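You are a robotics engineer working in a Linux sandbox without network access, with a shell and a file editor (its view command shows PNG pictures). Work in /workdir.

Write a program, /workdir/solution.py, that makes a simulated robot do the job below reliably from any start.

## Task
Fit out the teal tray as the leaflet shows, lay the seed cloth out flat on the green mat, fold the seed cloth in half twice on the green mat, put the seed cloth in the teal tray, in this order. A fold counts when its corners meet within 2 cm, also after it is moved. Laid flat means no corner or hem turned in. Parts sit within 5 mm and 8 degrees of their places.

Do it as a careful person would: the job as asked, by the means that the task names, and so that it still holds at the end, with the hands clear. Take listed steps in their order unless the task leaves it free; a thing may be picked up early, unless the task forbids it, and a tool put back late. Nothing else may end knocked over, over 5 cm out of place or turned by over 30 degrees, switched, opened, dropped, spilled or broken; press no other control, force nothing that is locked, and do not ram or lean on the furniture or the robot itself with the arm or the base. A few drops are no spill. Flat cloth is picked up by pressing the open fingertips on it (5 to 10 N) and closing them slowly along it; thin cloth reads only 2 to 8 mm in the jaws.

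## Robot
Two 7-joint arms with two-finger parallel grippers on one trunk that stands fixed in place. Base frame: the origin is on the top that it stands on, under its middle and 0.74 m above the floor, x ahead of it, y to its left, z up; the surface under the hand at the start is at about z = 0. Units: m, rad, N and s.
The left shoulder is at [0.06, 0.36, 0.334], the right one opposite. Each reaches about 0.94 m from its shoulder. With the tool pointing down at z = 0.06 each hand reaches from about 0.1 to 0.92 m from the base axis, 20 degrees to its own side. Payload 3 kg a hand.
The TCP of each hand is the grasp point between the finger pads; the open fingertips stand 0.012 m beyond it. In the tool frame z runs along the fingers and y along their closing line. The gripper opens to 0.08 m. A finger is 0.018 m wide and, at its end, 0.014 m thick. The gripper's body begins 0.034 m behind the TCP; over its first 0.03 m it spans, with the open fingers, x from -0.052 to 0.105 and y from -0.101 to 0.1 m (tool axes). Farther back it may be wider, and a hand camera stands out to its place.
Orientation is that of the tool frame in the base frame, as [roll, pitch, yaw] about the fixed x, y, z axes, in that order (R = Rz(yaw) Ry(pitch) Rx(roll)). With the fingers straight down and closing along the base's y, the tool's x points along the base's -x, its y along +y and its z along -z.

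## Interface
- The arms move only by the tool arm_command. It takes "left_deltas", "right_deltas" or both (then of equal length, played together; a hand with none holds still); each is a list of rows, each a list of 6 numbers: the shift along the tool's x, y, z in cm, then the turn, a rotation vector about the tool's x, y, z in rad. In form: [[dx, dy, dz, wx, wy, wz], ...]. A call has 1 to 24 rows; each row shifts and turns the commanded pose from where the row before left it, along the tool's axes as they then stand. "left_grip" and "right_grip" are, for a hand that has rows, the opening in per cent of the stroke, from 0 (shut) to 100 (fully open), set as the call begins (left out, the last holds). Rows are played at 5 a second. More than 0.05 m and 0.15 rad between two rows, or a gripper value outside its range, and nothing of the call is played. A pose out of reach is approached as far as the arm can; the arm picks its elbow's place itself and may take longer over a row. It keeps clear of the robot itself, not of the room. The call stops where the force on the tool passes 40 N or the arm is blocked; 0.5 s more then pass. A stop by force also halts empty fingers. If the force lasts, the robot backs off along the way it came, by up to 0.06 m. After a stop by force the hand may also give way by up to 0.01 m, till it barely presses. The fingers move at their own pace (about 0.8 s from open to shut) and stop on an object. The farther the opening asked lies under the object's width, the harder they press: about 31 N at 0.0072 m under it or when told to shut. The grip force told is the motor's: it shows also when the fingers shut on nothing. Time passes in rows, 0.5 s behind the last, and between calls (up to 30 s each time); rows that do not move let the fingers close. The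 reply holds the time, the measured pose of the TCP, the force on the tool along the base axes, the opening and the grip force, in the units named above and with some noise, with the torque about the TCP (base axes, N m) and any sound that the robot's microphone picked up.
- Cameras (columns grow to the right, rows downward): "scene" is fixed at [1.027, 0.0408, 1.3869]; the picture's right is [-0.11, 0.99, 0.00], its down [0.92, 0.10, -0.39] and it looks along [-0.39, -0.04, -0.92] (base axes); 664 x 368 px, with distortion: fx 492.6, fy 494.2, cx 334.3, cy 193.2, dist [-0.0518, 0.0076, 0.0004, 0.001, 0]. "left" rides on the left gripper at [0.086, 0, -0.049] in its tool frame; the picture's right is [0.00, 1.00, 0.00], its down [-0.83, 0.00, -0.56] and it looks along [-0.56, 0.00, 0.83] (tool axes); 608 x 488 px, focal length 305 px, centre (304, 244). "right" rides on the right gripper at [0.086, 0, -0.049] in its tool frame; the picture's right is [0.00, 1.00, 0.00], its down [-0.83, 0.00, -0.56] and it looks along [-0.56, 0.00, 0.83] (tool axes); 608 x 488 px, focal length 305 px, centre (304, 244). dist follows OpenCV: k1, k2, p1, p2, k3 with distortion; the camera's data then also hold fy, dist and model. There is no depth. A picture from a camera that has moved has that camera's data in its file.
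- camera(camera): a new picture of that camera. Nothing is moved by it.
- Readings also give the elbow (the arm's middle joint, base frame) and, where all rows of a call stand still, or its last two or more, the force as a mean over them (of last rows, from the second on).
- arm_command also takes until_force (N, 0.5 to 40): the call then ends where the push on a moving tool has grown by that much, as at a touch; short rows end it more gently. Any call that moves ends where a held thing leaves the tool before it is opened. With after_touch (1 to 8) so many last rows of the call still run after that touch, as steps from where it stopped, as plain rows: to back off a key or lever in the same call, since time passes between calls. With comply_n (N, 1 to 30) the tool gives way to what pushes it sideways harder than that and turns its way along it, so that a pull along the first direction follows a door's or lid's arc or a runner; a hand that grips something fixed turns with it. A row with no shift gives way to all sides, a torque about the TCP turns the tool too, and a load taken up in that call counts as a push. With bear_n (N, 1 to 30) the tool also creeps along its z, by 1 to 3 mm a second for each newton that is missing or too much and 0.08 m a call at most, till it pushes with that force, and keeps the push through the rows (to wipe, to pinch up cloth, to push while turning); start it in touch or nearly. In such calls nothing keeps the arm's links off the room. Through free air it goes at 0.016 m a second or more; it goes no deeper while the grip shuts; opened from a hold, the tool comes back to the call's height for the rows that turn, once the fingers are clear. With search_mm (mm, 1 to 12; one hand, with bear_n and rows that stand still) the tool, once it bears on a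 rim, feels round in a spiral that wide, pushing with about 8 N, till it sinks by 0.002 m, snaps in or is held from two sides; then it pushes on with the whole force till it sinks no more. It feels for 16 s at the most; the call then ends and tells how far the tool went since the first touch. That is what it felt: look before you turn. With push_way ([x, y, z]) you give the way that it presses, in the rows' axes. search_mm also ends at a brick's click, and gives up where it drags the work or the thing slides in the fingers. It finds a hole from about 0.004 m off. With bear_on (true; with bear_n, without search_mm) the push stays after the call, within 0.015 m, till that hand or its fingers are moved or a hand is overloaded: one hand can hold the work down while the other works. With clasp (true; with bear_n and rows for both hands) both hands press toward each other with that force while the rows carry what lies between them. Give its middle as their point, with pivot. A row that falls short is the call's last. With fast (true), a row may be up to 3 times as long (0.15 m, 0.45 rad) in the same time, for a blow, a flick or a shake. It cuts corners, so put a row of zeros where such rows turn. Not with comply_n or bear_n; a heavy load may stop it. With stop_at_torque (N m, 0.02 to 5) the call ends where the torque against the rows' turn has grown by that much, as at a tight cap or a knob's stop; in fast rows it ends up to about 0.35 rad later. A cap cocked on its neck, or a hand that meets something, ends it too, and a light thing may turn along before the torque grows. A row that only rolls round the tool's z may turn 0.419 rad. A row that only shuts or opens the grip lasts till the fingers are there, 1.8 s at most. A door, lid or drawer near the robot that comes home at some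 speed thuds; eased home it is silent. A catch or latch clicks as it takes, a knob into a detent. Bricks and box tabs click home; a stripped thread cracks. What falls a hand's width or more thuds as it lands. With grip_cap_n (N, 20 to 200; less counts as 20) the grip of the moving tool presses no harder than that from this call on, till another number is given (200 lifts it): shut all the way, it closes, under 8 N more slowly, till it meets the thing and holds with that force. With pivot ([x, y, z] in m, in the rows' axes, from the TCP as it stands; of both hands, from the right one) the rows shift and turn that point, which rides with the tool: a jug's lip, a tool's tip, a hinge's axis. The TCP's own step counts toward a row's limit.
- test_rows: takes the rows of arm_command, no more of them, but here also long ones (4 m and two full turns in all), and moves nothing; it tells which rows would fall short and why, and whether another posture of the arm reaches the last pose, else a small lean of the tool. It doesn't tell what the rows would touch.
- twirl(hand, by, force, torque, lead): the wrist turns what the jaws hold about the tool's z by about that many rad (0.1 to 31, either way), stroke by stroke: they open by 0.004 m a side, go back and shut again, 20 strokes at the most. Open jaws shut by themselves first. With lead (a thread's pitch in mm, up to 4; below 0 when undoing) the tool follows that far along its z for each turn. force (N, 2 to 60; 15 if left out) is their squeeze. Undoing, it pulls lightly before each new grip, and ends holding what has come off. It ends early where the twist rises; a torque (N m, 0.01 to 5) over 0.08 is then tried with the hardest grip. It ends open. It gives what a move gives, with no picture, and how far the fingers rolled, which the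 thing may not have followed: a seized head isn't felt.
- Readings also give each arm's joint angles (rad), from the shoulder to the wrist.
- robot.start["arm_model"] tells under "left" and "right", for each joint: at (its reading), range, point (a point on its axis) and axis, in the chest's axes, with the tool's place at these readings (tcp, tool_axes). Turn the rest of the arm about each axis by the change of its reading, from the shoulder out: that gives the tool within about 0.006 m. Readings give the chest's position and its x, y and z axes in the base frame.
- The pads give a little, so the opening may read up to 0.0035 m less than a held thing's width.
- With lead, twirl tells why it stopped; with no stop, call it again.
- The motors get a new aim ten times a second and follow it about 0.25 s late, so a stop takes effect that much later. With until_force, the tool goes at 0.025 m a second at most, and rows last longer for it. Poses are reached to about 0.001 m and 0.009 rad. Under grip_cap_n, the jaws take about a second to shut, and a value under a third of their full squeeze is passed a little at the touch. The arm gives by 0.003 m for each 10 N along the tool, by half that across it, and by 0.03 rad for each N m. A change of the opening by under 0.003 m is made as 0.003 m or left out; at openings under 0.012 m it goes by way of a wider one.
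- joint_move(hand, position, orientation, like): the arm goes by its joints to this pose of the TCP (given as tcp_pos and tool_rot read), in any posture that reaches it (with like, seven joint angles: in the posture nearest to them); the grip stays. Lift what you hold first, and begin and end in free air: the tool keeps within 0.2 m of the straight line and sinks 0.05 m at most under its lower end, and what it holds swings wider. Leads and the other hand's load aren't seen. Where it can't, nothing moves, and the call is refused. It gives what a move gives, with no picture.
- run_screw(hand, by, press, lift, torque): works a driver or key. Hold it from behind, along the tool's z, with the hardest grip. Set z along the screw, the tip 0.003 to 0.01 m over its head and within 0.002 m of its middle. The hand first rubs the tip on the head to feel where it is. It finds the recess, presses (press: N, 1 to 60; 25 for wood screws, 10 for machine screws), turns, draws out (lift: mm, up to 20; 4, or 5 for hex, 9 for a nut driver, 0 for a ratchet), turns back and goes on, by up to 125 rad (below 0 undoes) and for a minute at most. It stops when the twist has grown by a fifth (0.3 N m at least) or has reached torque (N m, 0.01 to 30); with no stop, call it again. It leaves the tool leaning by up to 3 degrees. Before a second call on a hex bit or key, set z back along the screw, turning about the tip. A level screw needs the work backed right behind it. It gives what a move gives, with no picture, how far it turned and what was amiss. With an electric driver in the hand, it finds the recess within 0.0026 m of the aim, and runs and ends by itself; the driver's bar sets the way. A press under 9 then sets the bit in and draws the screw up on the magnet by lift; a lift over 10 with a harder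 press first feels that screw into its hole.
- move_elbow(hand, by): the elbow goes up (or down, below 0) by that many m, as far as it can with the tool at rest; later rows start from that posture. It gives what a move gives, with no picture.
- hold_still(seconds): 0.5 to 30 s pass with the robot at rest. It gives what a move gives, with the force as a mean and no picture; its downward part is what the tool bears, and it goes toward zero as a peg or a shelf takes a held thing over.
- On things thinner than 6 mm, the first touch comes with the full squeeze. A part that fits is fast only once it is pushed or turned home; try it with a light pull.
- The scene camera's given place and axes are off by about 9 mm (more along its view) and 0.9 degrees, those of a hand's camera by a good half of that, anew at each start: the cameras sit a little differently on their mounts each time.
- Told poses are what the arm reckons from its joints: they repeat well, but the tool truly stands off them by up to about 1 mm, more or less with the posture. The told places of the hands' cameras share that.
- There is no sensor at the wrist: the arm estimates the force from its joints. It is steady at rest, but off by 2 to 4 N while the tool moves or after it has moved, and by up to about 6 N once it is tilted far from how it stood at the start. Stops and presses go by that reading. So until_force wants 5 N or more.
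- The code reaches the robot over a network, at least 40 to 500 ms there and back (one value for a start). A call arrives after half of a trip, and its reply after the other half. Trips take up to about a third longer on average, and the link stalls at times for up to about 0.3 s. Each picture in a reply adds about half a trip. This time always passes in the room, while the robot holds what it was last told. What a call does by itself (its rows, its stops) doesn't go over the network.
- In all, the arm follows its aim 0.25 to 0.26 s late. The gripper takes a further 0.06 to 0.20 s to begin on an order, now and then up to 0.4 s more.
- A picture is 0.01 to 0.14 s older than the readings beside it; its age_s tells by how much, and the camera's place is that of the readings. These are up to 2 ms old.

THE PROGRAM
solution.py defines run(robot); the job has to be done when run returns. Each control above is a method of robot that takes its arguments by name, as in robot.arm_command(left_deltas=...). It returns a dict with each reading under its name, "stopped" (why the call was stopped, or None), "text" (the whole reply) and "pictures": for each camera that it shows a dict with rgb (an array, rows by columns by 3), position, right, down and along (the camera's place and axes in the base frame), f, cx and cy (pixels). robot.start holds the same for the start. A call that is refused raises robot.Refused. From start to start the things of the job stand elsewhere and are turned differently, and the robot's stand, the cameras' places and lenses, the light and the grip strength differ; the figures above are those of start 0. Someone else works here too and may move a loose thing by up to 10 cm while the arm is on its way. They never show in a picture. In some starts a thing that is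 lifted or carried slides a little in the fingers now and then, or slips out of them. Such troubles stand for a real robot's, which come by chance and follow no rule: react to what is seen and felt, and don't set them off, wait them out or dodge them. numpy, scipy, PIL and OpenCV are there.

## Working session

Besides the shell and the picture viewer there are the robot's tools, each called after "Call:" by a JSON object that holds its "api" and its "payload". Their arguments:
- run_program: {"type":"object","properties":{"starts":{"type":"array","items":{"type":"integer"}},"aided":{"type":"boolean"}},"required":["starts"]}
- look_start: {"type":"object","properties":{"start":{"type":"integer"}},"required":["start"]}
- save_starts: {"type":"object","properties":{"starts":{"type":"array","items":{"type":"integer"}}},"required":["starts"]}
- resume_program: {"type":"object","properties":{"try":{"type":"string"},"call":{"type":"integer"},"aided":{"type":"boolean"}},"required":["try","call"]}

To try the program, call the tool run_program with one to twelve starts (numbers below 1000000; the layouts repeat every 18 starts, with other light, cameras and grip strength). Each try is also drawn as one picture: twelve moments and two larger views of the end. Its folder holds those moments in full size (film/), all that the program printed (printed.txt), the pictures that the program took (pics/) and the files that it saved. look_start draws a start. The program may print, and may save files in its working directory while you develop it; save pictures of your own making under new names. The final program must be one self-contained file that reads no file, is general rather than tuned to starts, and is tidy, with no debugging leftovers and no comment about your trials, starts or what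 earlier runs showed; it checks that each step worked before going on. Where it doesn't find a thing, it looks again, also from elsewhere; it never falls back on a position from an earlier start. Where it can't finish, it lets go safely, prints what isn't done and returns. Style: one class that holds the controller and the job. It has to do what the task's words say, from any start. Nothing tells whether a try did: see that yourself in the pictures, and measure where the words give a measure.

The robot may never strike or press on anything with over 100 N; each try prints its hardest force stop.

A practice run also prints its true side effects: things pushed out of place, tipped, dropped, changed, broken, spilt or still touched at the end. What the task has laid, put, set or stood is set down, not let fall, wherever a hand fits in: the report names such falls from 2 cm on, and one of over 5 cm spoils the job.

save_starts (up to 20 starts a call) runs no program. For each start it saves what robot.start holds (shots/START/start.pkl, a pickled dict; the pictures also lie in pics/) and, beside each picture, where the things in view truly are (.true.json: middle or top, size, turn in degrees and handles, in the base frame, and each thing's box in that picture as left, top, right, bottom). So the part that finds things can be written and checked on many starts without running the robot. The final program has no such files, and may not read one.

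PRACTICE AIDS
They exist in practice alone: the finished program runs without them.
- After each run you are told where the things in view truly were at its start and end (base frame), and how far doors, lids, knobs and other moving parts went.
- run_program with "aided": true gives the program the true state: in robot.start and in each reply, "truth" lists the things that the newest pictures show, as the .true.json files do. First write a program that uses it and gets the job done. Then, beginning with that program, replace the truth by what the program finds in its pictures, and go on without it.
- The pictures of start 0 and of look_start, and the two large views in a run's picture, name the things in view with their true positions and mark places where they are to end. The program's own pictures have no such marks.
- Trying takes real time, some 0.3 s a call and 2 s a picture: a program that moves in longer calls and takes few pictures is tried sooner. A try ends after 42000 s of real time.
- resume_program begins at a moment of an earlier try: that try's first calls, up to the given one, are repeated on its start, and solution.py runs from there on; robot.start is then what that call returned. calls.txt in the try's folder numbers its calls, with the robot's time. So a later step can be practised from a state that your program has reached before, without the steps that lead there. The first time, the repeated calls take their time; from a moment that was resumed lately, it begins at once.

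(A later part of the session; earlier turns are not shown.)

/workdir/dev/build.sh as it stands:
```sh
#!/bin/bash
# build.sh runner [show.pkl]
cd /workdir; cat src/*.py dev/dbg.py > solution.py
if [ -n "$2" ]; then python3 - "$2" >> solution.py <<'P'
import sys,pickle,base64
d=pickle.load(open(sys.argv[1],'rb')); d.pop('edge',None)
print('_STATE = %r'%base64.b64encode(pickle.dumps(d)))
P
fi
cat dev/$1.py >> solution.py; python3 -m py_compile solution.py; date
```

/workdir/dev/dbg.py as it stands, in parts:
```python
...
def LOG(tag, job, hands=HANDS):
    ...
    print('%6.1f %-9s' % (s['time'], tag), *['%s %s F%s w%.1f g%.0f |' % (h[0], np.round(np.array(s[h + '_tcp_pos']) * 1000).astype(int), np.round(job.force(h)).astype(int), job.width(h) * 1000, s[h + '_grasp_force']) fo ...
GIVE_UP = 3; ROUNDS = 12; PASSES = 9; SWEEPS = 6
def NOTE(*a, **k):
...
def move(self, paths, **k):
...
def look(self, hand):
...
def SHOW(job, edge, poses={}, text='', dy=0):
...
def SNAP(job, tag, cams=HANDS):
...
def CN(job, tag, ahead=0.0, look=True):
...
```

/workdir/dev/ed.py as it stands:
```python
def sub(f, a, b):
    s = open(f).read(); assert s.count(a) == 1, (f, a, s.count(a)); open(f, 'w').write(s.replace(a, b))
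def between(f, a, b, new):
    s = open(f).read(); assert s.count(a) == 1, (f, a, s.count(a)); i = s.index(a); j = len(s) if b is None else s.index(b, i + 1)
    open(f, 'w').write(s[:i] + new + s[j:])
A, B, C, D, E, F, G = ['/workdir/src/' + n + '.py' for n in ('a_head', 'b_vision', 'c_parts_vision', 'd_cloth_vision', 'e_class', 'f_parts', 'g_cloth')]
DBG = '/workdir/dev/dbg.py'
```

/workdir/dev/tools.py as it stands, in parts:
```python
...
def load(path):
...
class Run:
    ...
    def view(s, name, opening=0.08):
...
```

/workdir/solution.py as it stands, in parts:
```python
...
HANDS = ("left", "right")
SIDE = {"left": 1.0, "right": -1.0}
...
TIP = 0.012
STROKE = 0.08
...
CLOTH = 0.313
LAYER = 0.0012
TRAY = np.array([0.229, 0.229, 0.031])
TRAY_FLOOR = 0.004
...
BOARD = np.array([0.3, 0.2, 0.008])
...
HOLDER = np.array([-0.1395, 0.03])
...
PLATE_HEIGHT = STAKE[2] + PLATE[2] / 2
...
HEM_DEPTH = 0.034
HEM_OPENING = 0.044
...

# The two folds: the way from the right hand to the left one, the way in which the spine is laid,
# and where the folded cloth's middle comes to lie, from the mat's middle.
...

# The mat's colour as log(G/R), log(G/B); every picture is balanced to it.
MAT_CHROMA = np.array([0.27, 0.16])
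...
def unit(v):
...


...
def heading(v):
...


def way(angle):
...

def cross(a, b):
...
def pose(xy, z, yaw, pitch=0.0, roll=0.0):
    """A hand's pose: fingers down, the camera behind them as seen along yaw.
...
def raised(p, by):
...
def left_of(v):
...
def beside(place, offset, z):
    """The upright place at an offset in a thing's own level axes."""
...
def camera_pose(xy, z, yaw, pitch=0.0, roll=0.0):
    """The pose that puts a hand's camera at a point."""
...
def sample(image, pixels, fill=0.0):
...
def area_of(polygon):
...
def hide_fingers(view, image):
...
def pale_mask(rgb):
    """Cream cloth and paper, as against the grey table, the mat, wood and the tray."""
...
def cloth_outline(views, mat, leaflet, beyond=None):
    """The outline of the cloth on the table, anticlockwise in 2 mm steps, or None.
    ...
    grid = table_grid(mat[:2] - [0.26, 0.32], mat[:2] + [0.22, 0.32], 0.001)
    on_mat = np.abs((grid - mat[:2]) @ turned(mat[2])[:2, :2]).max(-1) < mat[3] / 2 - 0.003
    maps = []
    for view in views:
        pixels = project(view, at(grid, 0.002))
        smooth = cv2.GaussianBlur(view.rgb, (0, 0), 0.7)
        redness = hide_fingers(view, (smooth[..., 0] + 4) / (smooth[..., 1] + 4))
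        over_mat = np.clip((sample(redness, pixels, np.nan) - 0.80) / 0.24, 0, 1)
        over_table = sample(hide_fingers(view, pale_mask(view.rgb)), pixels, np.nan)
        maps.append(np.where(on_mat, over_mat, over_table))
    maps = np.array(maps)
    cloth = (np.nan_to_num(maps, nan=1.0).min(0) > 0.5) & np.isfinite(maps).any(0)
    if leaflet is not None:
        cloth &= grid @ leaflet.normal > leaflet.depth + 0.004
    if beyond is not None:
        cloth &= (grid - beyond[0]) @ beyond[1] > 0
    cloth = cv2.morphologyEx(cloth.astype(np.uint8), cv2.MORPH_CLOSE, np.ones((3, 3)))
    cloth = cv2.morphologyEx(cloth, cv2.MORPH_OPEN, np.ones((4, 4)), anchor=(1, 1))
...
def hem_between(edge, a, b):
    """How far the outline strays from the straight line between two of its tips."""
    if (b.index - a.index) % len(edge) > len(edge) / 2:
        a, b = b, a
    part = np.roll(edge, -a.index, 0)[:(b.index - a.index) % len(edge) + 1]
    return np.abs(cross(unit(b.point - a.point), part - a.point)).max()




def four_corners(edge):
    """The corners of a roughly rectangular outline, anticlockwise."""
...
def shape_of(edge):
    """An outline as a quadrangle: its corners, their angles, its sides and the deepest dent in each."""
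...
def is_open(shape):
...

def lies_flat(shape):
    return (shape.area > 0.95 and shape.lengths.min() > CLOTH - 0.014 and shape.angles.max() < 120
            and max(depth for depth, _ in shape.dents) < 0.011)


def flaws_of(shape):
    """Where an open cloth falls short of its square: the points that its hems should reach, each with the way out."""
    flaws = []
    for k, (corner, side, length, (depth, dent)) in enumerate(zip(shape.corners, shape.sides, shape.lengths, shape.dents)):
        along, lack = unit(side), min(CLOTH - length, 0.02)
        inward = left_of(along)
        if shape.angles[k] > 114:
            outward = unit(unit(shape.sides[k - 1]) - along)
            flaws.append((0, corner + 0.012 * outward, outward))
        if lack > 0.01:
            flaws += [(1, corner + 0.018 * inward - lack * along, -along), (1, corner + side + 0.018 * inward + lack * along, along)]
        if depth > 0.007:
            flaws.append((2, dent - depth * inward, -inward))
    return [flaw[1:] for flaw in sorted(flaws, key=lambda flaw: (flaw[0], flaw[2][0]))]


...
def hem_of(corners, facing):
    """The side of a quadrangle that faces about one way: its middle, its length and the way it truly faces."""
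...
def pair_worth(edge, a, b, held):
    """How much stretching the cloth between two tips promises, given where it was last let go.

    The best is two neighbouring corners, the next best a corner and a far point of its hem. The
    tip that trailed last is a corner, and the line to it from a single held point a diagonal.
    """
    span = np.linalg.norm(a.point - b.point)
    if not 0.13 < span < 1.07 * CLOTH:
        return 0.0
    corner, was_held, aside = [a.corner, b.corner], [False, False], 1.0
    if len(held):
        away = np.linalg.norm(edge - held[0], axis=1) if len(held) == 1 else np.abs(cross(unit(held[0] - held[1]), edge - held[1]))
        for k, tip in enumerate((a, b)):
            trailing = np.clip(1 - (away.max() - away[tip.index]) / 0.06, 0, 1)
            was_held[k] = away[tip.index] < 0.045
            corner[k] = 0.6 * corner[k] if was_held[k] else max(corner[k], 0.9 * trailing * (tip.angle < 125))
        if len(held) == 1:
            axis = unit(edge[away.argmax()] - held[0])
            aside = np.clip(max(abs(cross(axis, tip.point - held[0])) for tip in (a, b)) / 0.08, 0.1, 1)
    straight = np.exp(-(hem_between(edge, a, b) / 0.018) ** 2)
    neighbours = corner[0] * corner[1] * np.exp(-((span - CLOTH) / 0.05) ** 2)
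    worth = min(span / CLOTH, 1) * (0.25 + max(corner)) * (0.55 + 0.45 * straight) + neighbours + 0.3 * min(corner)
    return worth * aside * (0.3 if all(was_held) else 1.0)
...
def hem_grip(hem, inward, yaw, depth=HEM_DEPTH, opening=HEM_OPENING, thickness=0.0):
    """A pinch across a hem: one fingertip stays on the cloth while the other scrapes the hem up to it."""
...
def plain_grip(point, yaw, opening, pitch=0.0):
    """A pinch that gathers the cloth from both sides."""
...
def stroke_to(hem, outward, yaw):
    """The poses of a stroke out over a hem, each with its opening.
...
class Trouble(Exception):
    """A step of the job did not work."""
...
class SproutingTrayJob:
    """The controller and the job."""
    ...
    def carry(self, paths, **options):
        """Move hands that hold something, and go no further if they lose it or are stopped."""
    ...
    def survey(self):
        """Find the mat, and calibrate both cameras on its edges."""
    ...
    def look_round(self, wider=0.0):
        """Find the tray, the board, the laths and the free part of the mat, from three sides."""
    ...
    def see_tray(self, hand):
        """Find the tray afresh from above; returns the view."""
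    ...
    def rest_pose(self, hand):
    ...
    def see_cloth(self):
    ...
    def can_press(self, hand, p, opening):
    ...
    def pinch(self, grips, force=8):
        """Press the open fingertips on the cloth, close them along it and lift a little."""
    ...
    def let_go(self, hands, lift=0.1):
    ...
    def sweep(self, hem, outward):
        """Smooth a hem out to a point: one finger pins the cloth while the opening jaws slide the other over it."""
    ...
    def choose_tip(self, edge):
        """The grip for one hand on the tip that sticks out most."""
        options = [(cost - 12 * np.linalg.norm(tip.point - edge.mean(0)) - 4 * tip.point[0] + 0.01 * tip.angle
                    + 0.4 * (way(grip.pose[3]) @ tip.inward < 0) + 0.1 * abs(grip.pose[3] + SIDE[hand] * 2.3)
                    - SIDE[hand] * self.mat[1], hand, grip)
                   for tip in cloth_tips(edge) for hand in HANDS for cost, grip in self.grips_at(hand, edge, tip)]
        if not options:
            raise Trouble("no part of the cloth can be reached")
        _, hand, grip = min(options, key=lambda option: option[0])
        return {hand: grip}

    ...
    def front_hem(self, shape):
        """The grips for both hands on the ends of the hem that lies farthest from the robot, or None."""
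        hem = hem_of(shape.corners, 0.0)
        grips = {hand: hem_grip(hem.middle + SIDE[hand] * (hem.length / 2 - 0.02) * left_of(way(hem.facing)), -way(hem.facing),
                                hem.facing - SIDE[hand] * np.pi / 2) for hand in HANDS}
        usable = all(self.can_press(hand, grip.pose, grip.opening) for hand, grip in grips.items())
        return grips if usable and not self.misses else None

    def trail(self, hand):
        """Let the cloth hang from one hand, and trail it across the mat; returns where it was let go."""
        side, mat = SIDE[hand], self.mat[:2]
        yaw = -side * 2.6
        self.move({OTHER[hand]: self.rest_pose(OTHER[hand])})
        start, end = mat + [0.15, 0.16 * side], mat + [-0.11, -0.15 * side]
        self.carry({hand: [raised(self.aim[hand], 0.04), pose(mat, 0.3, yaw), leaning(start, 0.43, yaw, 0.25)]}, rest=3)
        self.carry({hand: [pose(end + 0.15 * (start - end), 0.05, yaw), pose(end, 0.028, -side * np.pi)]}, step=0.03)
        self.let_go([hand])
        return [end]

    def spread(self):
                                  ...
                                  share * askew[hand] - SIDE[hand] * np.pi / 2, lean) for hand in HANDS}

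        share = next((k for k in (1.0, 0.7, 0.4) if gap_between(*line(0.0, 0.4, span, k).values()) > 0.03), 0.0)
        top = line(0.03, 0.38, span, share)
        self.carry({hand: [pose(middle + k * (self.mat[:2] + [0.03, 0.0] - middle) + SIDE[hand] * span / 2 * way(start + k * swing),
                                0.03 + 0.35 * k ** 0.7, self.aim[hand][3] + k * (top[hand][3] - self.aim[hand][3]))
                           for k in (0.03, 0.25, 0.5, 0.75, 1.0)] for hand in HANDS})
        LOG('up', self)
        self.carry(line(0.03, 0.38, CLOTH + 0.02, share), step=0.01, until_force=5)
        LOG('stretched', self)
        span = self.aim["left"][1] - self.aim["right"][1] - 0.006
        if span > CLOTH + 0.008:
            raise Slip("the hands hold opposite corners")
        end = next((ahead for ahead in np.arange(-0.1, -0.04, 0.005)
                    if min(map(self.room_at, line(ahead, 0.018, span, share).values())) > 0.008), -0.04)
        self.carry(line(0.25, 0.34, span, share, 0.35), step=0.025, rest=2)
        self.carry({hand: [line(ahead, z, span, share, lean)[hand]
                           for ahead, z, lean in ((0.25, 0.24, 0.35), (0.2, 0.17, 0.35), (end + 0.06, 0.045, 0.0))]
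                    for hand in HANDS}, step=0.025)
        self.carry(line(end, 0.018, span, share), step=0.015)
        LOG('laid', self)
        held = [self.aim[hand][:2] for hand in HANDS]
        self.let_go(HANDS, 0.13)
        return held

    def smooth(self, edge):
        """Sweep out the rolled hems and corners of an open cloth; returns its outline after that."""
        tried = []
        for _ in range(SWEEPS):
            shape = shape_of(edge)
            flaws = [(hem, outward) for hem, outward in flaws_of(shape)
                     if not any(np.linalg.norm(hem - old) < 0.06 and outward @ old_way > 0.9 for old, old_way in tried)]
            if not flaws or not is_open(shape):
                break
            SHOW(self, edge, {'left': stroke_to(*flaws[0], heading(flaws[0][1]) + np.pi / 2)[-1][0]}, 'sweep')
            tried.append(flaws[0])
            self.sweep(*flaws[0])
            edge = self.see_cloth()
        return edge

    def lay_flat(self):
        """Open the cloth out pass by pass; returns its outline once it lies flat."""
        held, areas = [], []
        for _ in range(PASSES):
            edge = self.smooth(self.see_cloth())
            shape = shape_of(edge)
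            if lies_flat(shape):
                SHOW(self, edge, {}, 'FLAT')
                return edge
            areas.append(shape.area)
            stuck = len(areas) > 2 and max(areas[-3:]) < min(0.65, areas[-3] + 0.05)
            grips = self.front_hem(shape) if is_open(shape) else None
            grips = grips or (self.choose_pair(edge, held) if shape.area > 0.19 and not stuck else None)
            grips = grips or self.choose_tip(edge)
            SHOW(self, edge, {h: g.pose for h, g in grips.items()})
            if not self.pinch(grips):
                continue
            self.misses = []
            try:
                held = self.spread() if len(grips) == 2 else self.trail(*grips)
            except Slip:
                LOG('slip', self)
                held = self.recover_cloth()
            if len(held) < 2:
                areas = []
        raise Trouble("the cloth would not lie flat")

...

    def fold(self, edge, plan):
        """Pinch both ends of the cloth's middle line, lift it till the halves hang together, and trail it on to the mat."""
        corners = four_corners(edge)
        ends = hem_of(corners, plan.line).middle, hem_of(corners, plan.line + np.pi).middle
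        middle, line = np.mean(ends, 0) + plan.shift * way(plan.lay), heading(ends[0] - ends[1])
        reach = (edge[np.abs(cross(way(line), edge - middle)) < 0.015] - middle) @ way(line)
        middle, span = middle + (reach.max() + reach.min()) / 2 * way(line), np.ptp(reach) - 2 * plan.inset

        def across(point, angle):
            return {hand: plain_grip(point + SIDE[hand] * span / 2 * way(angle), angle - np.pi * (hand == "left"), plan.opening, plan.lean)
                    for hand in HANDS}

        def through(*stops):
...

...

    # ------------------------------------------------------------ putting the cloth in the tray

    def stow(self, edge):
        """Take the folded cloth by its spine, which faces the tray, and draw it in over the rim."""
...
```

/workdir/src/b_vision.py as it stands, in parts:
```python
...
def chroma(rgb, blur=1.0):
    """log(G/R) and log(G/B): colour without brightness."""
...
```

View /workdir/v/a.png

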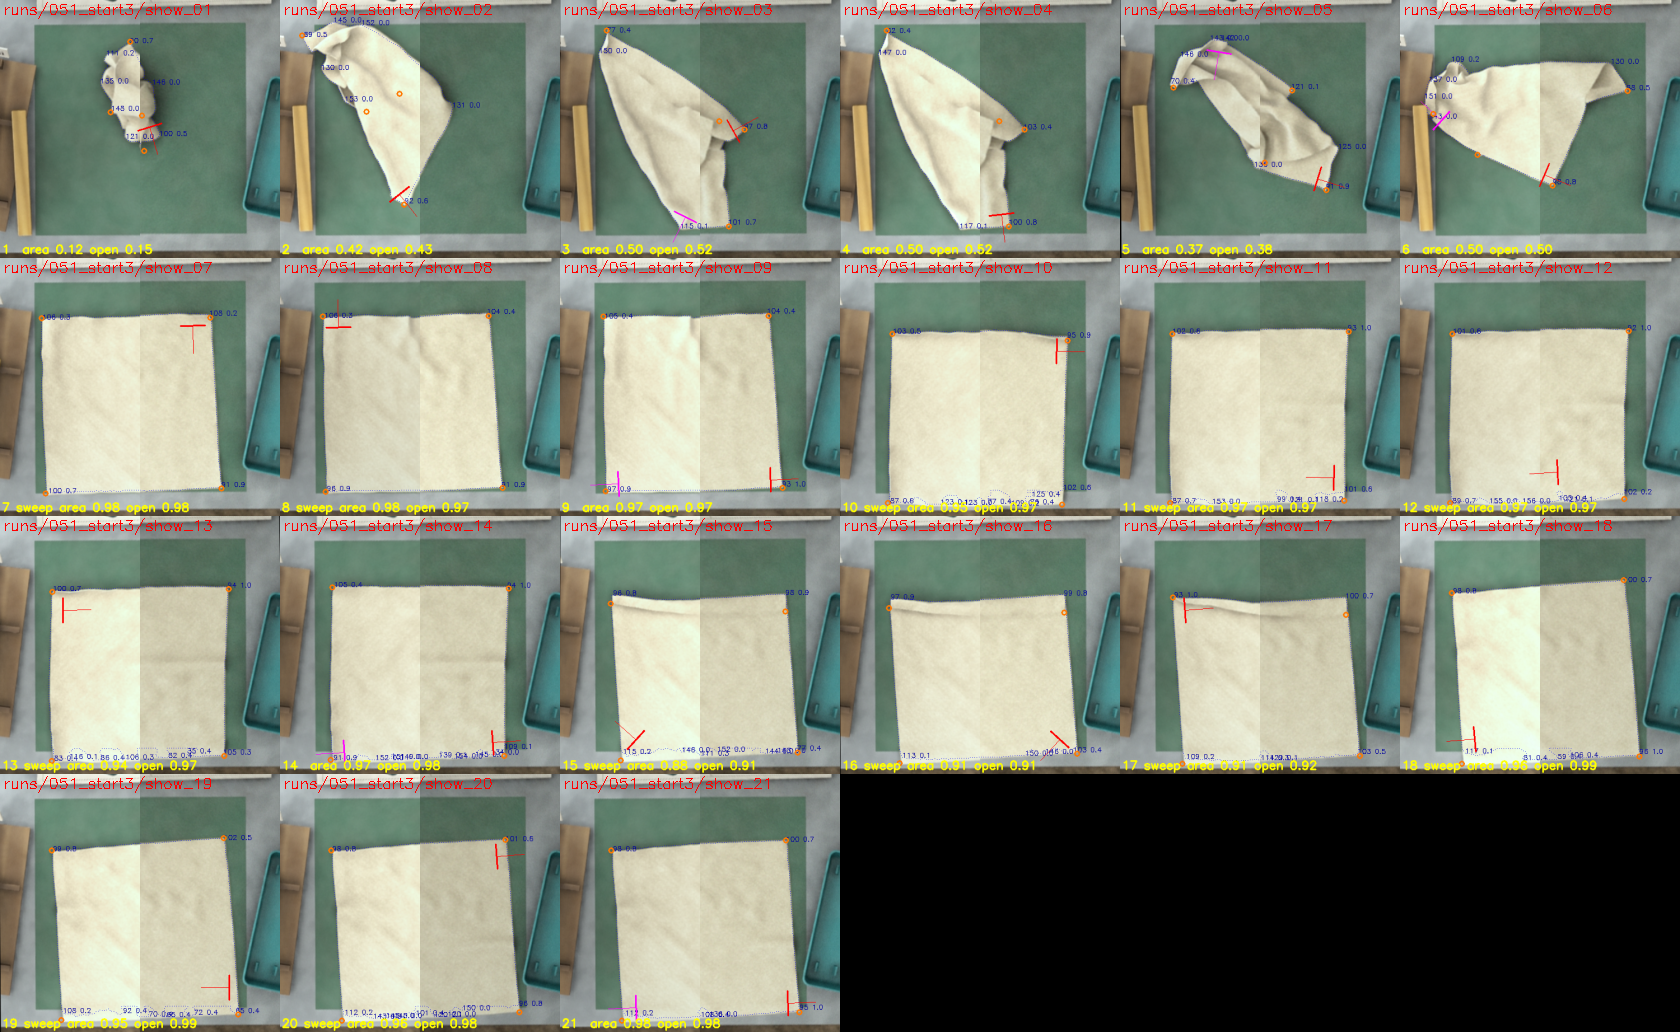

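```bash
cd /workdir && for s in 0 2 4 5 7 9 12 13; do grep -B1 'FLAT' runs/051_start$s/log.txt | head -1 | cut -c1-150; done; grep -h -E ' (laid|stretched) ' runs/051_start3/log.txt runs/051_start0/log.txt | cut -c1-140; awk '/FLAT/{n++} n>=1' runs/051_start5/log.txt | head -12 | cut -c1-170; python3 - <<'P'
import pickle
d=pickle.load(open('/workdir/runs/051_start3/show_10.pkl','rb')); print(d['leaflet'],d['mat'],d['label'],d['tray'])
P
```

```text
   corners [[709, 169, 1], [710, -144, 1], [401, -150, 14], [399, 165, 14]] sides [310. 313. 309. 315.] 1.0 0.015
   corners [[707, -109, 3], [710, 203, 2], [399, 213, 11], [398, -98, 13]] sides [309. 312. 311. 311.] 0.99 0.014
   corners [[695, 215, 1], [694, -100, 5], [380, -95, 7], [381, 208, 1]] sides [314. 315. 314. 303.] 0.99 0.014
   corners [[696, 64, 1], [395, 57, 16], [390, -256, 17], [695, -253, 1]] sides [317. 301. 313. 305.] 0.99 0.017
   corners [[384, -249, 15], [392, 63, 16], [695, 64, 2], [692, -246, 7]] sides [308. 312. 303. 310.] 0.98 0.016
   corners [[387, 169, 8], [692, 157, 1], [689, -154, 1], [379, -140, 3]] sides [309. 305. 311. 310.] 0.97 0.015
   corners [[381, 91, 2], [689, 88, 2], [698, -216, 1], [395, -221, 16]] sides [313. 308. 304. 303.] 0.97 0.016
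   corners [[414, -152, 10], [720, -132, 1], [705, 180, 1], [396, 157, 11]] sides [310. 307. 312. 310.] 0.98 0.013
 127.6 stretched l [540 162 380] F[-1 -2 -2] w2.6 g28 | r [ 542 -150  380] F[-2  1 -1] w4.4 g28 | stopped in row 3 (left hand): the force on
 136.6 laid      l [422 161  18] F[ 2 -2  0] w2.6 g28 | r [ 422 -147   18] F[2 0 2] w4.4 g28 |  rt384
 157.8 stretched l [541 119 381] F[-1 -2 -1] w2.6 g28 | r [ 542 -105  380] F[-1  1  0] w10.9 g28 | stopped in row 2 (right hand): the force 
 166.9 laid      l [409 116  18] F[1 2 1] w2.6 g28 | r [ 411 -103   18] F[1 0 2] w10.9 g28 |  rt469
 224.9 stretched l [540 146 380] F[ 1 -2 -1] w2.6 g28 | r [ 543 -133  380] F[-1  2  0] w2.6 g28 | stopped in row 2 (right hand): the force o
 234.6 laid      l [438 143  17] F[4 1 1] w2.3 g28 | r [ 435 -131   19] F[ 2 -1  1] w2.6 g28 |  rt616
 326.8 stretched l [541 144 380] F[ 2 -1 -1] w2.9 g5 | r [ 541 -132  380] F[0 1 0] w2.6 g29 | stopped in row 2 (right hand): the force on th
 336.4 laid      l [436 140  18] F[1 0 0] w2.9 g6 | r [ 433 -128   19] F[ 1 -1  1] w2.3 g28 |  rt801
 459.9 stretched l [541 146 380] F[-1 -1 -1] w2.9 g7 | r [ 542 -133  380] F[1 2 1] w2.3 g28 | stopped in row 2 (left hand): the force on the
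 469.8 laid      l [438 144  18] F[ 2  0 -1] w2.9 g8 | r [ 436 -131   19] F[1 0 1] w2.3 g28 |  rt1021
  76.2 stretched l [539 111 380] F[ 0 -1  0] w2.7 g31 | r [ 538 -100  381] F[0 2 0] w2.1 g31 | stopped in row 3 (right hand): the force on t
  85.1 laid      l [415 109  18] F[ 2 -1  0] w2.7 g31 | r [414 -99  18] F[1 2 4] w2.2 g31 |  rt278
 105.4 stretched l [539 130 380] F[ 1 -1  0] w2.7 g25 | r [ 538 -120  380] F[ 0  0 -1] w2.5 g31 | stopped in row 3 (right hand): the force o
 114.6 laid      l [420 127  18] F[1 0 2] w2.7 g26 | r [ 420 -118   18] F[1 1 1] w2.4 g31 |  rt379
 136.6 stretched l [539 136 379] F[ 0 -1  0] w2.5 g30 | r [ 540 -128  380] F[-1  2  0] w2.1 g31 | stopped in row 2 (left hand): the force on
 145.6 laid      l [426 135  18] F[0 0 0] w2.5 g30 | r [ 426 -125   21] F[ 3  0 10] w1.8 g30 |  rt475
 223.0 stretched l [541 146 381] F[ 0 -2  0] w2.7 g32 | r [ 538 -138  379] F[0 2 1] w1.8 g31 | stopped in row 3 (left hand): the force on th
 231.9 laid      l [424 146  18] F[ 1 -2  2] w2.7 g32 | r [ 424 -136   19] F[0 0 0] w1.8 g31 |  rt639
 355.6 stretched l [540 144 381] F[-1 -3  0] w2.5 g31 | r [ 538 -134  380] F[-2  2  0] w2.5 g31 | stopped in row 2 (left hand): the force on
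 364.8 laid      l [424 142  17] F[1 0 1] w2.5 g31 | r [ 425 -134   17] F[-1  1  0] w2.4 g31 |  rt882
   CN laid [[484,165,5],[486,-151,8],[482,-154,14],[485,162,19]] pairs 8 14 all 319 0.026
   CN laid [[454,-11,1],[461,-24,10],[458,-37,6],[454,-1,1]] pairs 10 14 all 37 0.039
show 16 FLAT area 1.00 open 0.99
   shape [304. 313. 308. 314.] [ 94. 109.  91. 100.] [0. 3. 0. 0.]
   corners [[696, 64, 1], [395, 57, 16], [390, -256, 17], [695, -253, 1]] sides [317. 301. 313. 305.] 0.99 0.017
show 17 fold area 1.00 open 0.99
 337.0 pressed   l [543  39  14] F[-4  0  5] w44.0 g0 | r [ 541 -238   15] F[-2 -1  3] w44.0 g0 |  rt793
 339.2 pinch     l [543  38  14] F[-4 -1  7] w2.4 g36 | r [ 541 -238   15] F[-3 -1  8] w2.4 g41 |  rt804
 340.1 lifted    l [542  39  25] F[-1  0 -1] w2.4 g36 | r [ 540 -238   27] F[-1 -1  0] w2.4 g41 |  rt808
   CN pinched [[662,73,1],[418,58,16],[412,-256,18],[680,-243,1]] pairs 245 269 all 414 0.029
   CN up [[418,78,43],[401,61,32],[413,-252,20],[429,-237,20]] pairs 22 26 all 331 0.177
   snap 1 up [[422, 79, 42], [404, 62, 32], [409, -252, 21], [424, -237, 20]] 0.13 0.177
   CN laid [[518,87,1],[496,67,16],[482,-249,15],[486,-230,1]] pairs 24 33 all 338 0.024
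   CN FOLDED [[516,89,1],[493,68,15],[482,-245,15],[486,-227,1]] pairs 23 34 all 336 0.023
namespace(normal=array([0.99965732, 0.02617695]), depth=np.float64(0.296)) [0.51099291 0.0064415  0.00509576 0.37763148] [ 0.393      -0.252       0.074      -0.19198622  0.          0.        ] [ 0.55884703  0.32454462  0.0155     -0.20943951  0.          0.        ]
```

```bash
cd /workdir && cat src/b_vision.py | sed -n 1,110p; ls runs/051_start3/pics | tail -5; tail -5 runs/051_start3/calls.txt
```

```text
# ---------------------------------------------------------------- pictures

def make_view(picture, hand, opening):
    """A pinhole view: the picture, and its camera's place and axes as the robot tells them."""
    rgb = np.asarray(picture["rgb"], np.float32)
    f, cx, cy = picture["f"], picture["cx"], picture["cy"]
    if picture.get("dist") is not None:
        lens = np.array([[f, 0, cx], [0, picture.get("fy", f), cy], [0, 0, 1.0]])
        ideal = np.array([[f, 0, cx], [0, f, cy], [0, 0, 1.0]])
        rgb = cv2.undistort(rgb, lens, np.asarray(picture["dist"], float), None, ideal)
    axes = Rotation.from_matrix(np.column_stack([picture[k] for k in ("right", "down", "along")]))
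    return SimpleNamespace(hand=hand, opening=opening, rgb=rgb, place=np.asarray(picture["position"], float),
                           axes=axes.as_matrix(), f=f, centre=np.array([cx, cy], float))


def remounted(view, offset):
    """The view with its camera shifted and turned in its own axes."""
    return SimpleNamespace(**{**vars(view), "place": view.place + view.axes @ offset[:3],
                              "axes": view.axes @ Rotation.from_rotvec(offset[3:]).as_matrix()})


def seen_from_hand(view, p):
    """The view in the upright axes of a hand at a pose."""
    axes = tool_axes(p) @ FLIP
    return SimpleNamespace(**{**vars(view), "place": (view.place - p[:3]) @ axes, "axes": axes.T @ view.axes})


def project(view, points):
    local = (np.asarray(points, float) - view.place) @ view.axes
    return view.centre + view.f * local[..., :2] / np.maximum(local[..., 2:], 1e-4)


def on_plane(view, pixels, z=0.0):
    """Where the rays of some pixels meet a level plane."""
    rays = at((np.asarray(pixels, float) - view.centre) / view.f, 1.0) @ view.axes.T
    return view.place + rays * (z - view.place[2]) / np.minimum(rays[..., 2:], -1e-3)


def sample(image, pixels, fill=0.0):
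    pixels = np.clip(pixels, -1e4, 1e4).astype(np.float32)
    return cv2.remap(image, pixels[..., 0], pixels[..., 1], cv2.INTER_LINEAR,
                     borderMode=cv2.BORDER_CONSTANT, borderValue=(fill,) * 4)


def chroma(rgb, blur=1.0):
    """log(G/R) and log(G/B): colour without brightness."""
    logs = np.log(cv2.GaussianBlur(rgb, (0, 0), blur) + 4.0)
    return logs[..., 1] - logs[..., 0], logs[..., 1] - logs[..., 2]


def mat_mask(rgb):
    red, blue = chroma(rgb, 1.5)
    return (red > 0.1) & (red + blue > 0.25) & (red - blue < 0.46)


def finger_mask(view):
    """The part of a hand's picture where its own fingers can be."""
    v, u = np.indices(view.rgb.shape[:2])
    below = (v - view.centre[1]) / view.f
    rise = ramp(below, 0.3, 0.8)
    aside = np.abs(u - view.centre[0]) / view.f * (0.095 - 0.045 * rise) - view.opening / 2
    return (below > 0.22) & (aside > -0.017) & (aside < 0.022 + 0.008 * rise)


def table_grid(low, high, pitch):
    """The places of the cells of a map of the table."""
    axes = [np.arange(a, b, pitch) for a, b in zip(low, high)]
    return np.stack(np.meshgrid(*axes, indexing="ij"), -1)


def contour_of(mask, grid):
    """The outline of a map's largest patch, in metres, or None."""
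    found = cv2.findContours(mask.astype(np.uint8), cv2.RETR_EXTERNAL, cv2.CHAIN_APPROX_NONE)[0]
    if not found:
        return None
    cells = max(found, key=cv2.contourArea)[:, 0]
    return grid[cells[:, 1], cells[:, 0]]


def area_of(polygon):
    return 0.5 * float(cross(polygon, np.roll(polygon, -1, 0)).sum())


def find_edges(view, image, points, tangents, outward, reach, least):
    """Look across a model's edges for the steepest outward fall of an image (NaN is unseen).

    Returns the pixels found, the edges' normals in the picture, which points found one and which are in view.
    """
    pixels = project(view, points)
    along = unit(project(view, points + 1e-3 * tangents) - pixels)
    normals = along[:, ::-1] * [1, -1]
    normals *= np.sign(((project(view, points + 1e-3 * outward) - pixels) * normals).sum(1))[:, None]
    steps = np.arange(-reach - 2, reach + 2.01, 0.5)
    line = pixels[:, None] + steps[:, None] * normals[:, None]
    profile = np.mean([sample(image, line + k * along[:, None], np.nan) for k in (-2, -1, 0, 1, 2)], 0)
    seen = np.isfinite(profile).all(1)
    profile = cv2.GaussianBlur(np.nan_to_num(profile), (7, 1), 1.2, borderType=cv2.BORDER_REPLICATE)
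    fall = profile[:, :-6] - profile[:, 6:]
    best = fall[:, 1:-1].argmax(1) + 1
    before, peak, after = (fall[np.arange(len(best)), best + k] for k in (-1, 0, 1))
    shift = np.clip(0.5 * (before - after) / np.minimum(before - 2 * peak + after, -1e-9), -1, 1)
    found = seen & (peak > least) & (peak >= np.maximum(before, after))
    return pixels + (steps[best + 3] + 0.5 * shift)[:, None] * normals, normals, found, seen


def fit_edges(model, params, guess, slack, images, reach, least):
    """One round of fitting a model's edges to pictures, looking so many pixels to either side.

    model(params) lists (view, points, tangents, outward) for each image; slack is how far each
    parameter may well be from the guess. Returns the parameters and the share of edge that fits.
285_right.png
296_left.json
296_left.png
297_right.json
297_right.png
264 463.6 s arm_command
265 468.2 s arm_command
266 469.8 s arm_command
267 471.0 s arm_command
268 473.1 s arm_command
```

```bash
cd /workdir && for s in 0 2 4 5 7 9 12 13; do grep -A4 'CN FOLDED' runs/051_start$s/log.txt | grep -E 'shape|show' | head -2 | tr '\n' ' '; echo; done; for s in 3 5 7; do grep -E 'shape|show' runs/044_start$s/log.txt | tail -4 | tr '\n' ' '; echo; done; python3 - <<'P'
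import pickle,sys,glob
sys.path.insert(0,'/workdir')
import solution as S, numpy as np, cv2
for f in ['runs/051_start0/show_20','runs/051_start2/show_08','runs/051_start4/show_13','runs/051_start5/show_18','runs/051_start7/show_10','runs/051_start9/show_10','runs/051_start12/show_14','runs/051_start13/show_15','runs/044_start3/show_06','runs/044_start5/show_07','runs/044_start7/show_07']:
    d=pickle.load(open(f+'.pkl','rb')); e=d['edge']; r=cv2.minAreaRect((e*1000).astype(np.float32)); sh=S.shape_of(e)
    print(f,np.round(r[1]),round(S.area_of(e)*1e6/r[1][0]/r[1][1],3),np.round(sh.lengths*1000))
P
```

```text
   shape [311. 156. 312. 153.] [100.  99.  96.  98.] [0. 0. 0. 0.] show 20 fold area 0.51 open 0.51 
   shape [319. 149. 310. 156.] [ 90. 108. 106. 106.] [0. 0. 0. 0.] show 8 fold area 0.51 open 0.52 
   shape [153. 312. 158. 315.] [100. 110.  93. 102.] [-0.  2.  0.  0.] show 13 fold area 0.51 open 0.51 
   shape [313. 154. 304. 149.] [111.  96. 100.  91.] [1. 0. 6. 0.] show 18 fold area 0.51 open 0.51 
   shape [151. 317. 153. 315.] [103.  95. 103. 102.] [0. 0. 0. 0.] show 10 fold area 0.52 open 0.51 
   shape [156. 322. 152. 310.] [103.  98. 125. 100.] [0. 0. 0. 3.] show 10 fold area 0.51 open 0.50 
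   shape [315. 150. 309. 158.] [ 95. 110. 100. 104.] [0. 0. 5. 0.] show 14 fold area 0.51 open 0.49 
   shape [313. 152. 310. 151.] [116. 104.  99. 105.] [0. 0. 3. 0.] show 15 fold area 0.50 open 0.49 
show 5 fold area 0.50 open 0.51    shape [153. 152. 149. 152.] blunt 122 dent 0 bulge 8 show 6 stack area 0.25 open 0.26 show 7 end open 0.25 
show 6 fold area 0.52 open 0.52    shape [159. 144. 158. 148.] blunt 120 dent 0 bulge 22 show 7 stack area 0.27 open 0.28 show 8 end open 0.26 
show 6 fold area 0.52 open 0.51    shape [153. 153. 155. 144.] blunt 135 dent -0 bulge 8 show 7 stack area 0.26 open 0.26 show 8 end open 0.25 
runs/051_start0/show_20 [317. 160.] 0.98 [311. 156. 312. 153.]
runs/051_start2/show_08 [321. 162.] 0.97 [319. 149. 310. 156.]
runs/051_start4/show_13 [161. 319.] 0.976 [153. 312. 158. 315.]
runs/051_start5/show_18 [336. 161.] 0.927 [313. 154. 304. 149.]
runs/051_start7/show_10 [162. 321.] 0.972 [151. 317. 153. 315.]
runs/051_start9/show_10 [160. 325.] 0.96 [156. 322. 152. 310.]
runs/051_start12/show_14 [319. 163.] 0.959 [315. 150. 309. 158.]
runs/051_start13/show_15 [318. 161.] 0.962 [313. 152. 310. 151.]
runs/044_start3/show_06 [161. 162.] 0.942 [153. 152. 149. 152.]
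runs/044_start5/show_07 [165. 171.] 0.927 [159. 144. 158. 148.]
runs/044_start7/show_07 [164. 160.] 0.956 [153. 153. 155. 144.]
```

```bash
cd /workdir && cp -r src dev/old/src_051 && cat > /tmp/e1.py <<'P'
import sys; sys.path.insert(0,'/workdir/dev')
from ed import *
between(A, "# The two folds:", "# The mat's colour", "")
sub(A, "LAYER = 0.0012\n", "LAYER = 0.0012\n")

# ---- vision
sub(D, """        over_table = sample(hide_fingers(view, pale_mask(view.rgb)), pixels, np.nan)
""", """        light = sample(hide_fingers(view, smooth[..., 0]), pixels, np.nan)
        lit = np.median(np.append(light[on_mat & (over_mat > 0.9)], 255.0))
        over_table = np.maximum(sample(hide_fingers(view, pale_mask(view.rgb)), pixels, np.nan), light > 0.88 * lit)
""")
between(D, "def lies_flat(shape):", "def flaws_of(shape):", '''def lies_flat(shape):
    return (shape.area > 0.97 and shape.lengths.min() > CLOTH - 0.019 and shape.angles.max() < 122
            and max(depth for depth, _ in shape.dents) < 0.009)


def is_folded(edge, folds):
    """Whether an outline is that of the cloth folded squarely in half, once or twice."""
    sides = np.sort(cv2.minAreaRect(1000 * edge.astype(np.float32))[1]) / 1000
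    excess = sides - CLOTH / np.array([2, folds])
    NOTE('   box', np.round(sides * 1000), round(area_of(edge) / sides.prod(), 3))
    return -0.014 < excess.min() and excess.max() < 0.015 and area_of(edge) > (0.97 - 0.025 * folds) * sides.prod()


''')
sub(D, """    span = np.linalg.norm(a.point - b.point)
    if not 0.13 < span < 1.07 * CLOTH:
        return 0.0
""", """    span = np.linalg.norm(a.point - b.point)
    if span > 1.15 * CLOTH and area_of(edge) < 0.5 * CLOTH ** 2 and len(held) < 2:
        return 1.0
    if not 0.13 < span < 1.07 * CLOTH:
        return 0.0
""")
sub(D, """    The best is two neighbouring corners, the next best a corner and a far point of its hem. The
    tip that trailed last is a corner, and the line to it from a single held point a diagonal.
""", """    The best is two neighbouring corners. Next come the two ends of a long roll, which are opposite
    corners and let the other two hang out, and then a corner and a far point of its hem. The tip
    that trailed last is a corner, and the line to it from a single held point a diagonal.
""")
sub(D, """    return np.abs(cross(unit(b.point - a.point), part - a.point)).max()




""", """    return np.abs(cross(unit(b.point - a.point), part - a.point)).max()


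""")

# ---- flatten
sub(G, "                    - SIDE[hand] * self.mat[1], hand, grip)", "                    - 6 * SIDE[hand] * self.mat[1], hand, grip)")
sub(G, """        usable = all(self.can_press(hand, grip.pose, grip.opening) for hand, grip in grips.items())
        return grips if usable and not self.misses else None
""", """        usable = all(self.can_press(hand, grip.pose, grip.opening) for hand, grip in grips.items())
        return grips if usable and hem.length > CLOTH - 0.018 and not self.misses else None
""")
sub(G, "start, end = mat + [0.15, 0.16 * side], mat + [-0.11, -0.15 * side]", "start, end = mat + [0.18, 0.16 * side], mat + [-0.08, -0.15 * side]")
between(G, "        self.carry(line(0.03, 0.38, CLOTH + 0.02, share), step=0.01, until_force=5)", "        held = [self.aim[hand][:2] for hand in HANDS]", '''        self.carry(line(0.03, 0.38, 1.4 * CLOTH, share), step=0.01, until_force=5)
        LOG('stretched', self)
        span = min(self.aim["left"][1] - self.aim["right"][1] - 0.005, CLOTH + 0.015)
        ends = product(np.arange(-0.105 if span < CLOTH else -0.045, -0.04, 0.005), (0.0, -0.15, -0.3))
        end, lean = next(((ahead, lean) for ahead, lean in ends
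                          if min(map(self.room_at, line(ahead, 0.018, span, share, lean).values())) > 0.008), (-0.04, 0.0))
        self.carry(line(0.25, 0.34, span, share, 0.35), step=0.025, rest=2)
        self.carry({hand: [line(ahead, z, span, share, tilt)[hand]
                           for ahead, z, tilt in ((0.25, 0.24, 0.35), (0.2, 0.17, 0.35), (end + 0.06, 0.045, 0.0))]
                    for hand in HANDS}, step=0.025)
        self.carry(line(end, 0.018, span, share, lean), step=0.015)
        LOG('laid', self)
''')
between(G, "    def smooth(self, edge):", "    def lay_flat(self):", '''    def smooth(self, edge):
        """Sweep out the rolled hems and corners of an open cloth, as long as that helps; returns its outline after that."""
        tried, areas = [], []
        for _ in range(SWEEPS):
            shape = shape_of(edge)
            areas.append(shape.area)
            flaws = [(hem, outward) for hem, outward in flaws_of(shape)
                     if not any(np.linalg.norm(hem - old) < 0.06 and outward @ old_way > 0.9 for old, old_way in tried)]
            if not flaws or not is_open(shape) or lies_flat(shape) or (len(areas) > 4 and areas[-1] < areas[-5] + 0.01):
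                break
            SHOW(self, edge, {'left': stroke_to(*flaws[0], heading(flaws[0][1]) + np.pi / 2)[-1][0]}, 'sweep')
            tried.append(flaws[0])
            self.sweep(*flaws[0])
            edge = self.see_cloth()
        return edge

''')

# ---- folds
between(G, "    def fold(self, edge, plan):", "    # ------------------------------------------------------------ putting the cloth", '''    def fold_once(self, edge):
        """Pinch both ends of the cloth's middle line, lift it till the halves hang together, and trail it on to the mat."""
        corners = four_corners(edge)
        left, right = (hem_of(corners, SIDE[hand] * np.pi / 2).middle for hand in HANDS)
        middle, line = (left + right) / 2, heading(left - right)
        reach = (edge[np.abs(cross(way(line), edge - middle)) < 0.015] - middle) @ way(line)
        middle, span = middle + (reach.max() + reach.min()) / 2 * way(line), np.ptp(reach) - 0.04

        def through(*stops):
            return {hand: [pose(self.mat[:2] + [ahead, SIDE[hand] * span / 2], z, -SIDE[hand] * np.pi / 2) for ahead, z in stops]
                    for hand in HANDS}

        grips = {hand: plain_grip(middle + SIDE[hand] * span / 2 * way(line), line - np.pi * (hand == "left"), HEM_OPENING)
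                 for hand in HANDS}
        SHOW(self, edge, {h: g.pose for h, g in grips.items()}, 'fold')
        if not self.pinch(grips):
            return
        CN(self, 'pinched')
        self.carry({hand: raised(self.aim[hand], 0.06) for hand in HANDS}, step=0.015)
        self.carry(through((0.16, 0.175)), step=0.02, rest=2)
        CN(self, 'up')
        self.carry(through((0.12, 0.145), (0.07, 0.11), (-0.005, 0.04), (-0.035, 0.022)), step=0.015)
        CN(self, 'laid')
        self.let_go(HANDS)

    def fold_again(self, edge):
        """Take the left end of the folded cloth by its middle, lay it on the right end and smooth it out."""
        hand = "left"
        corners = four_corners(edge)
        near = hem_of(corners, np.pi / 2)
        half = np.linalg.norm(near.middle - hem_of(corners, -np.pi / 2).middle) / 2

        def over(hem, facing, inside, z):
            return pose(hem.middle - inside * way(facing) - FOLD_ASIDE * left_of(way(facing)), TIP + z, facing - np.pi / 2)

        start = over(near, near.facing, 0.0, 0.0)
        grip = hem_grip(start[:2], -way(near.facing), start[3], thickness=LAYER)
        SHOW(self, edge, {hand: grip.pose}, 'fold')
        if not self.pinch({hand: grip}):
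            return
        CN(self, 'pinched')
        flap = half - HEM_DEPTH
        self.carry({hand: [over(near, near.facing, half - (flap - 0.004) * np.cos(a), 0.85 * flap * np.sin(a) + 0.005)
                           for a in np.radians((30, 60, 90, 112, 135))]}, step=0.02, rest=1)
        outward = -way(near.facing)
        rest = cloth_outline([self.look(hand)], self.mat, self.leaflet, (self.aim[hand][:2] + 0.035 * outward, outward))
        if rest is None:
            raise Trouble("the cloth's other end was not seen")
        far = hem_of(four_corners(rest), near.facing - np.pi)
        NOTE('   far', np.round(far.middle * 1000), round(far.facing, 3), round(far.length, 3), 'near', np.round(near.middle * 1000), round(near.facing, 3))
        CN(self, 'over', 0, False)
        self.carry({hand: [over(far, far.facing + np.pi, -HEM_DEPTH - short, z) for short, z in ((0.017, 0.04), (0.005, 0.008))]},
                   step=0.012, rest=1)
        LOG('laid', self); CN(self, 'laid')
        self.let_go([hand], 0.04)
        CN(self, 'open'); SNAP(self, 'open', [hand])
        for aside in (FOLD_ASIDE, far.length / 2 - 0.022):
            self.sweep(far.middle + aside * left_of(way(far.facing)), way(far.facing))
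            CN(self, 'swept')

''')
sub(A, "# The mat's colour", "FOLD_ASIDE = 0.01\n\n# The mat's colour")
P
python3 /tmp/e1.py && cat > dev/r_cloth.py <<'P'

def run(robot):
    job = SproutingTrayJob(robot)
    job.survey(); job.look_round()
    job.label = None if job.board is None else beside(job.board, HOLDER, BOARD[2] + PLATE_HEIGHT)
    try:
        edge = job.lay_flat()
        for n, fold in ((1, job.fold_once), (2, job.fold_again)):
            for _ in range(2):
                before = area_of(edge)
                fold(edge)
                edge = job.see_cloth(); CN(job, 'FOLDED', 0, False); NOTE('   ok', is_folded(edge, n))
                if area_of(edge) < 0.8 * before: break
        SHOW(job, edge, {}, 'stack')
        c = hem_of(four_corners(edge), -np.pi / 2); c = c.middle + c.length / 2 * left_of(way(c.facing))
        job.move({'left': job.rest_pose('left'), 'right': pose(c + [-0.02, -0.0], 0.07, 1.57)}); SNAP(job, 'corner', ['right'])
        job.see_tray('left')
        job.stow(edge)
        job.move({'left': camera_pose(job.tray[:2] + [0, 0.12], 0.3, -np.pi / 2)}, opening=STROKE)
        CN(job, 'END', np.pi / 2); job._views = job._views[-1:] * 2; SHOW(job, None, {}, 'end', 0.25)
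    except Trouble as e:
        print(e); NOTE('TROUBLE', e)
P
sed -i 's/PASSES = 9/PASSES = 11/' dev/dbg.py; grep -n "def hide_fingers" -A6 src/*.py; dev/build.sh r_cloth; python3 -m pyflakes solution.py 2>/dev/null | head
```

```text
src/b_vision.py:123:def hide_fingers(view, image):
src/b_vision.py-124-    return np.where(finger_mask(view), np.nan, image).astype(np.float32)
src/b_vision.py-125-
src/b_vision.py-126-
src/b_vision.py-127-# ---------------------------------------------------------------- the mat and the cameras' mounts
src/b_vision.py-128-
src/b_vision.py-129-def locate_mat(views):
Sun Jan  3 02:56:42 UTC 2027
```

```bash
cd /workdir && grep -n pale_mask src/*.py; cat > /tmp/e2.py <<'P'
import sys; sys.path.insert(0,'/workdir/dev')
from ed import *
between(D, "def pale_mask(rgb):", "def locate_leaflet", '''def pale_mask(rgb, bright):
    """Cream cloth and paper, as against the grey table, the mat, wood and the tray."""
    red, blue = chroma(rgb, 1.0)
    return ((cv2.GaussianBlur(rgb[..., 0], (0, 0), 1.0) > bright) | (blue - red > 0.07)) & (blue - red < 0.34) & (red < 0.08)


''')
between(D, "        light = sample(hide_fingers(view, smooth[..., 0]), pixels, np.nan)", "        maps.append(", '''        light = np.median(np.append(sample(smooth[..., 0], pixels)[on_mat & (over_mat > 0.9)], 255.0))
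        over_table = sample(hide_fingers(view, pale_mask(view.rgb, 0.88 * light)), pixels, np.nan)
''')
P
python3 /tmp/e2.py; dev/build.sh r_cloth; cat dev/tools.py dev/t_off.py | head -70
```

```text
src/d_cloth_vision.py:3:def pale_mask(rgb):
src/d_cloth_vision.py:45:        over_table = np.maximum(sample(hide_fingers(view, pale_mask(view.rgb)), pixels, np.nan), light > 0.88 * lit)
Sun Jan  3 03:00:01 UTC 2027
import json, cv2, numpy as np, glob, pickle
def load(path):
    path = path.replace('.png', '')
    d = json.load(open(path + '.json'))
    d = {k: np.array(v) if isinstance(v, list) else v for k, v in d.items()}
    d['rgb'] = cv2.imread(path + '.png')[..., ::-1].copy()
    return d
def truth(i):
    out = []; seen = set()
    for c in ['scene', 'right', 'left']:
        for t in json.load(open(f'/workdir/shots/{i%18}/pics/000_{c}.true.json'))['things']:
            t.pop('box', None); k = json.dumps(t)
            if k not in seen: seen.add(k); out.append(t)
    return out
def mat_y(i):
    return {0:.005,1:.005,2:.055,3:.005,4:.055,5:-.095,6:.005,7:-.095,8:.005,9:.005,10:.055,11:.055,12:-.095,13:.005,14:.005,15:.005,16:.005,17:.055}[i%18]
def tile(ims, cols):
    H=max(i.shape[0] for i in ims);W=max(i.shape[1] for i in ims)
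    rows=(len(ims)+cols-1)//cols
    M=np.zeros((rows*H,cols*W,3),np.uint8)
    for k,i in enumerate(ims):
        if i.ndim==2: i=np.dstack([i]*3)
        M[k//cols*H:k//cols*H+i.shape[0],k%cols*W:k%cols*W+i.shape[1]]=i
    return M
def save(name, rgb): cv2.imwrite(name, np.ascontiguousarray(rgb[..., ::-1]) if rgb.ndim==3 else rgb)
def pics(run, cam=''):
    return sorted((f for f in glob.glob(f'/workdir/runs/{run}/pics/*{cam}.png') if '/000_' not in f), key=lambda f: int(f.split('/')[-1].split('_')[0]))
def source():
    g = {}
    exec(''.join(open(f).read() for f in sorted(glob.glob('/workdir/src/*.py'))), g)
    return g
def views(n, run='029'):
    d = pickle.load(open(f'/workdir/runs/{run}_start{n}/views.pkl', 'rb'))
    for v in d['views']: v.rgb = v.rgb.astype(np.float32)
    return d
class Run:
    """Calibrated views of a run's pictures."""
    def __init__(s, run, g):
        s.g, s.run = g, run
        V = [g['make_view'](load(f), 'left' if 'left' in f else 'right', 0.08) for f in pics(run)[:6]]
        s.gains, s.mounts, s.mat, _ = g['calibrate'](V, g['locate_mat'](V[:2]))
    def view(s, name, opening=0.08):
        f = name if '/' in name else f'/workdir/runs/{s.run}/pics/{name}.png'
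        g = s.g; hand = 'left' if 'left' in f else 'right'
        v = g['make_view'](load(f), hand, opening)
        M = np.array([[0, 1, 0], [-0.829, 0, -0.559], [-0.559, 0, 0.829]]).T
        A = v.axes @ M.T; tcp = v.place - A @ g['CAMERA_MOUNT']
        pitch, roll, yaw = g['Rotation'].from_matrix(A @ g['FLIP']).as_euler('yxz')
        v.rgb = np.where(v.rgb.min(-1, keepdims=True) > 250, v.rgb, v.rgb * s.gains[hand])
        v = g['remounted'](v, s.mounts[hand]); v.tcp = g['pose'](tcp, tcp[2], yaw, -pitch, roll)
        return v
def overlay(g, v, pts, scale=3, box=None):
    px = g['project'](v, pts); lo = np.maximum(px.min(0) - 25, 0).astype(int); hi = (px.max(0) + 25).astype(int)
    im = cv2.resize(np.clip(v.rgb, 0, 255).astype(np.uint8)[lo[1]:hi[1], lo[0]:hi[0]], None, fx=scale, fy=scale, interpolation=cv2.INTER_CUBIC)
    for p in px: cv2.circle(im, tuple(np.round((p - lo + 0.5) * scale - 0.5).astype(int).tolist()), 1, (255, 0, 0), -1)
    return im
import sys; sys.path.insert(0,'/workdir/dev')
from tools import *
g={}; exec(open('/workdir/solution.py').read(),g); globals().update({k:v for k,v in g.items() if not k.startswith('__')})
for f in sorted(glob.glob('/workdir/runs/044_start[124]/show_0[3-7].pkl')):
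    d=pickle.load(open(f,'rb')); s=shape_of(d['edge'])
    print(f[-24:],round(s.area,2),is_open(s),lies_flat(s),np.round(s.lengths*1000),np.round(s.angles),[(np.round(h,2).tolist(),int(np.degrees(heading(o)))) for h,o in flaws_of(s)][:4] if is_open(s) else '')
```

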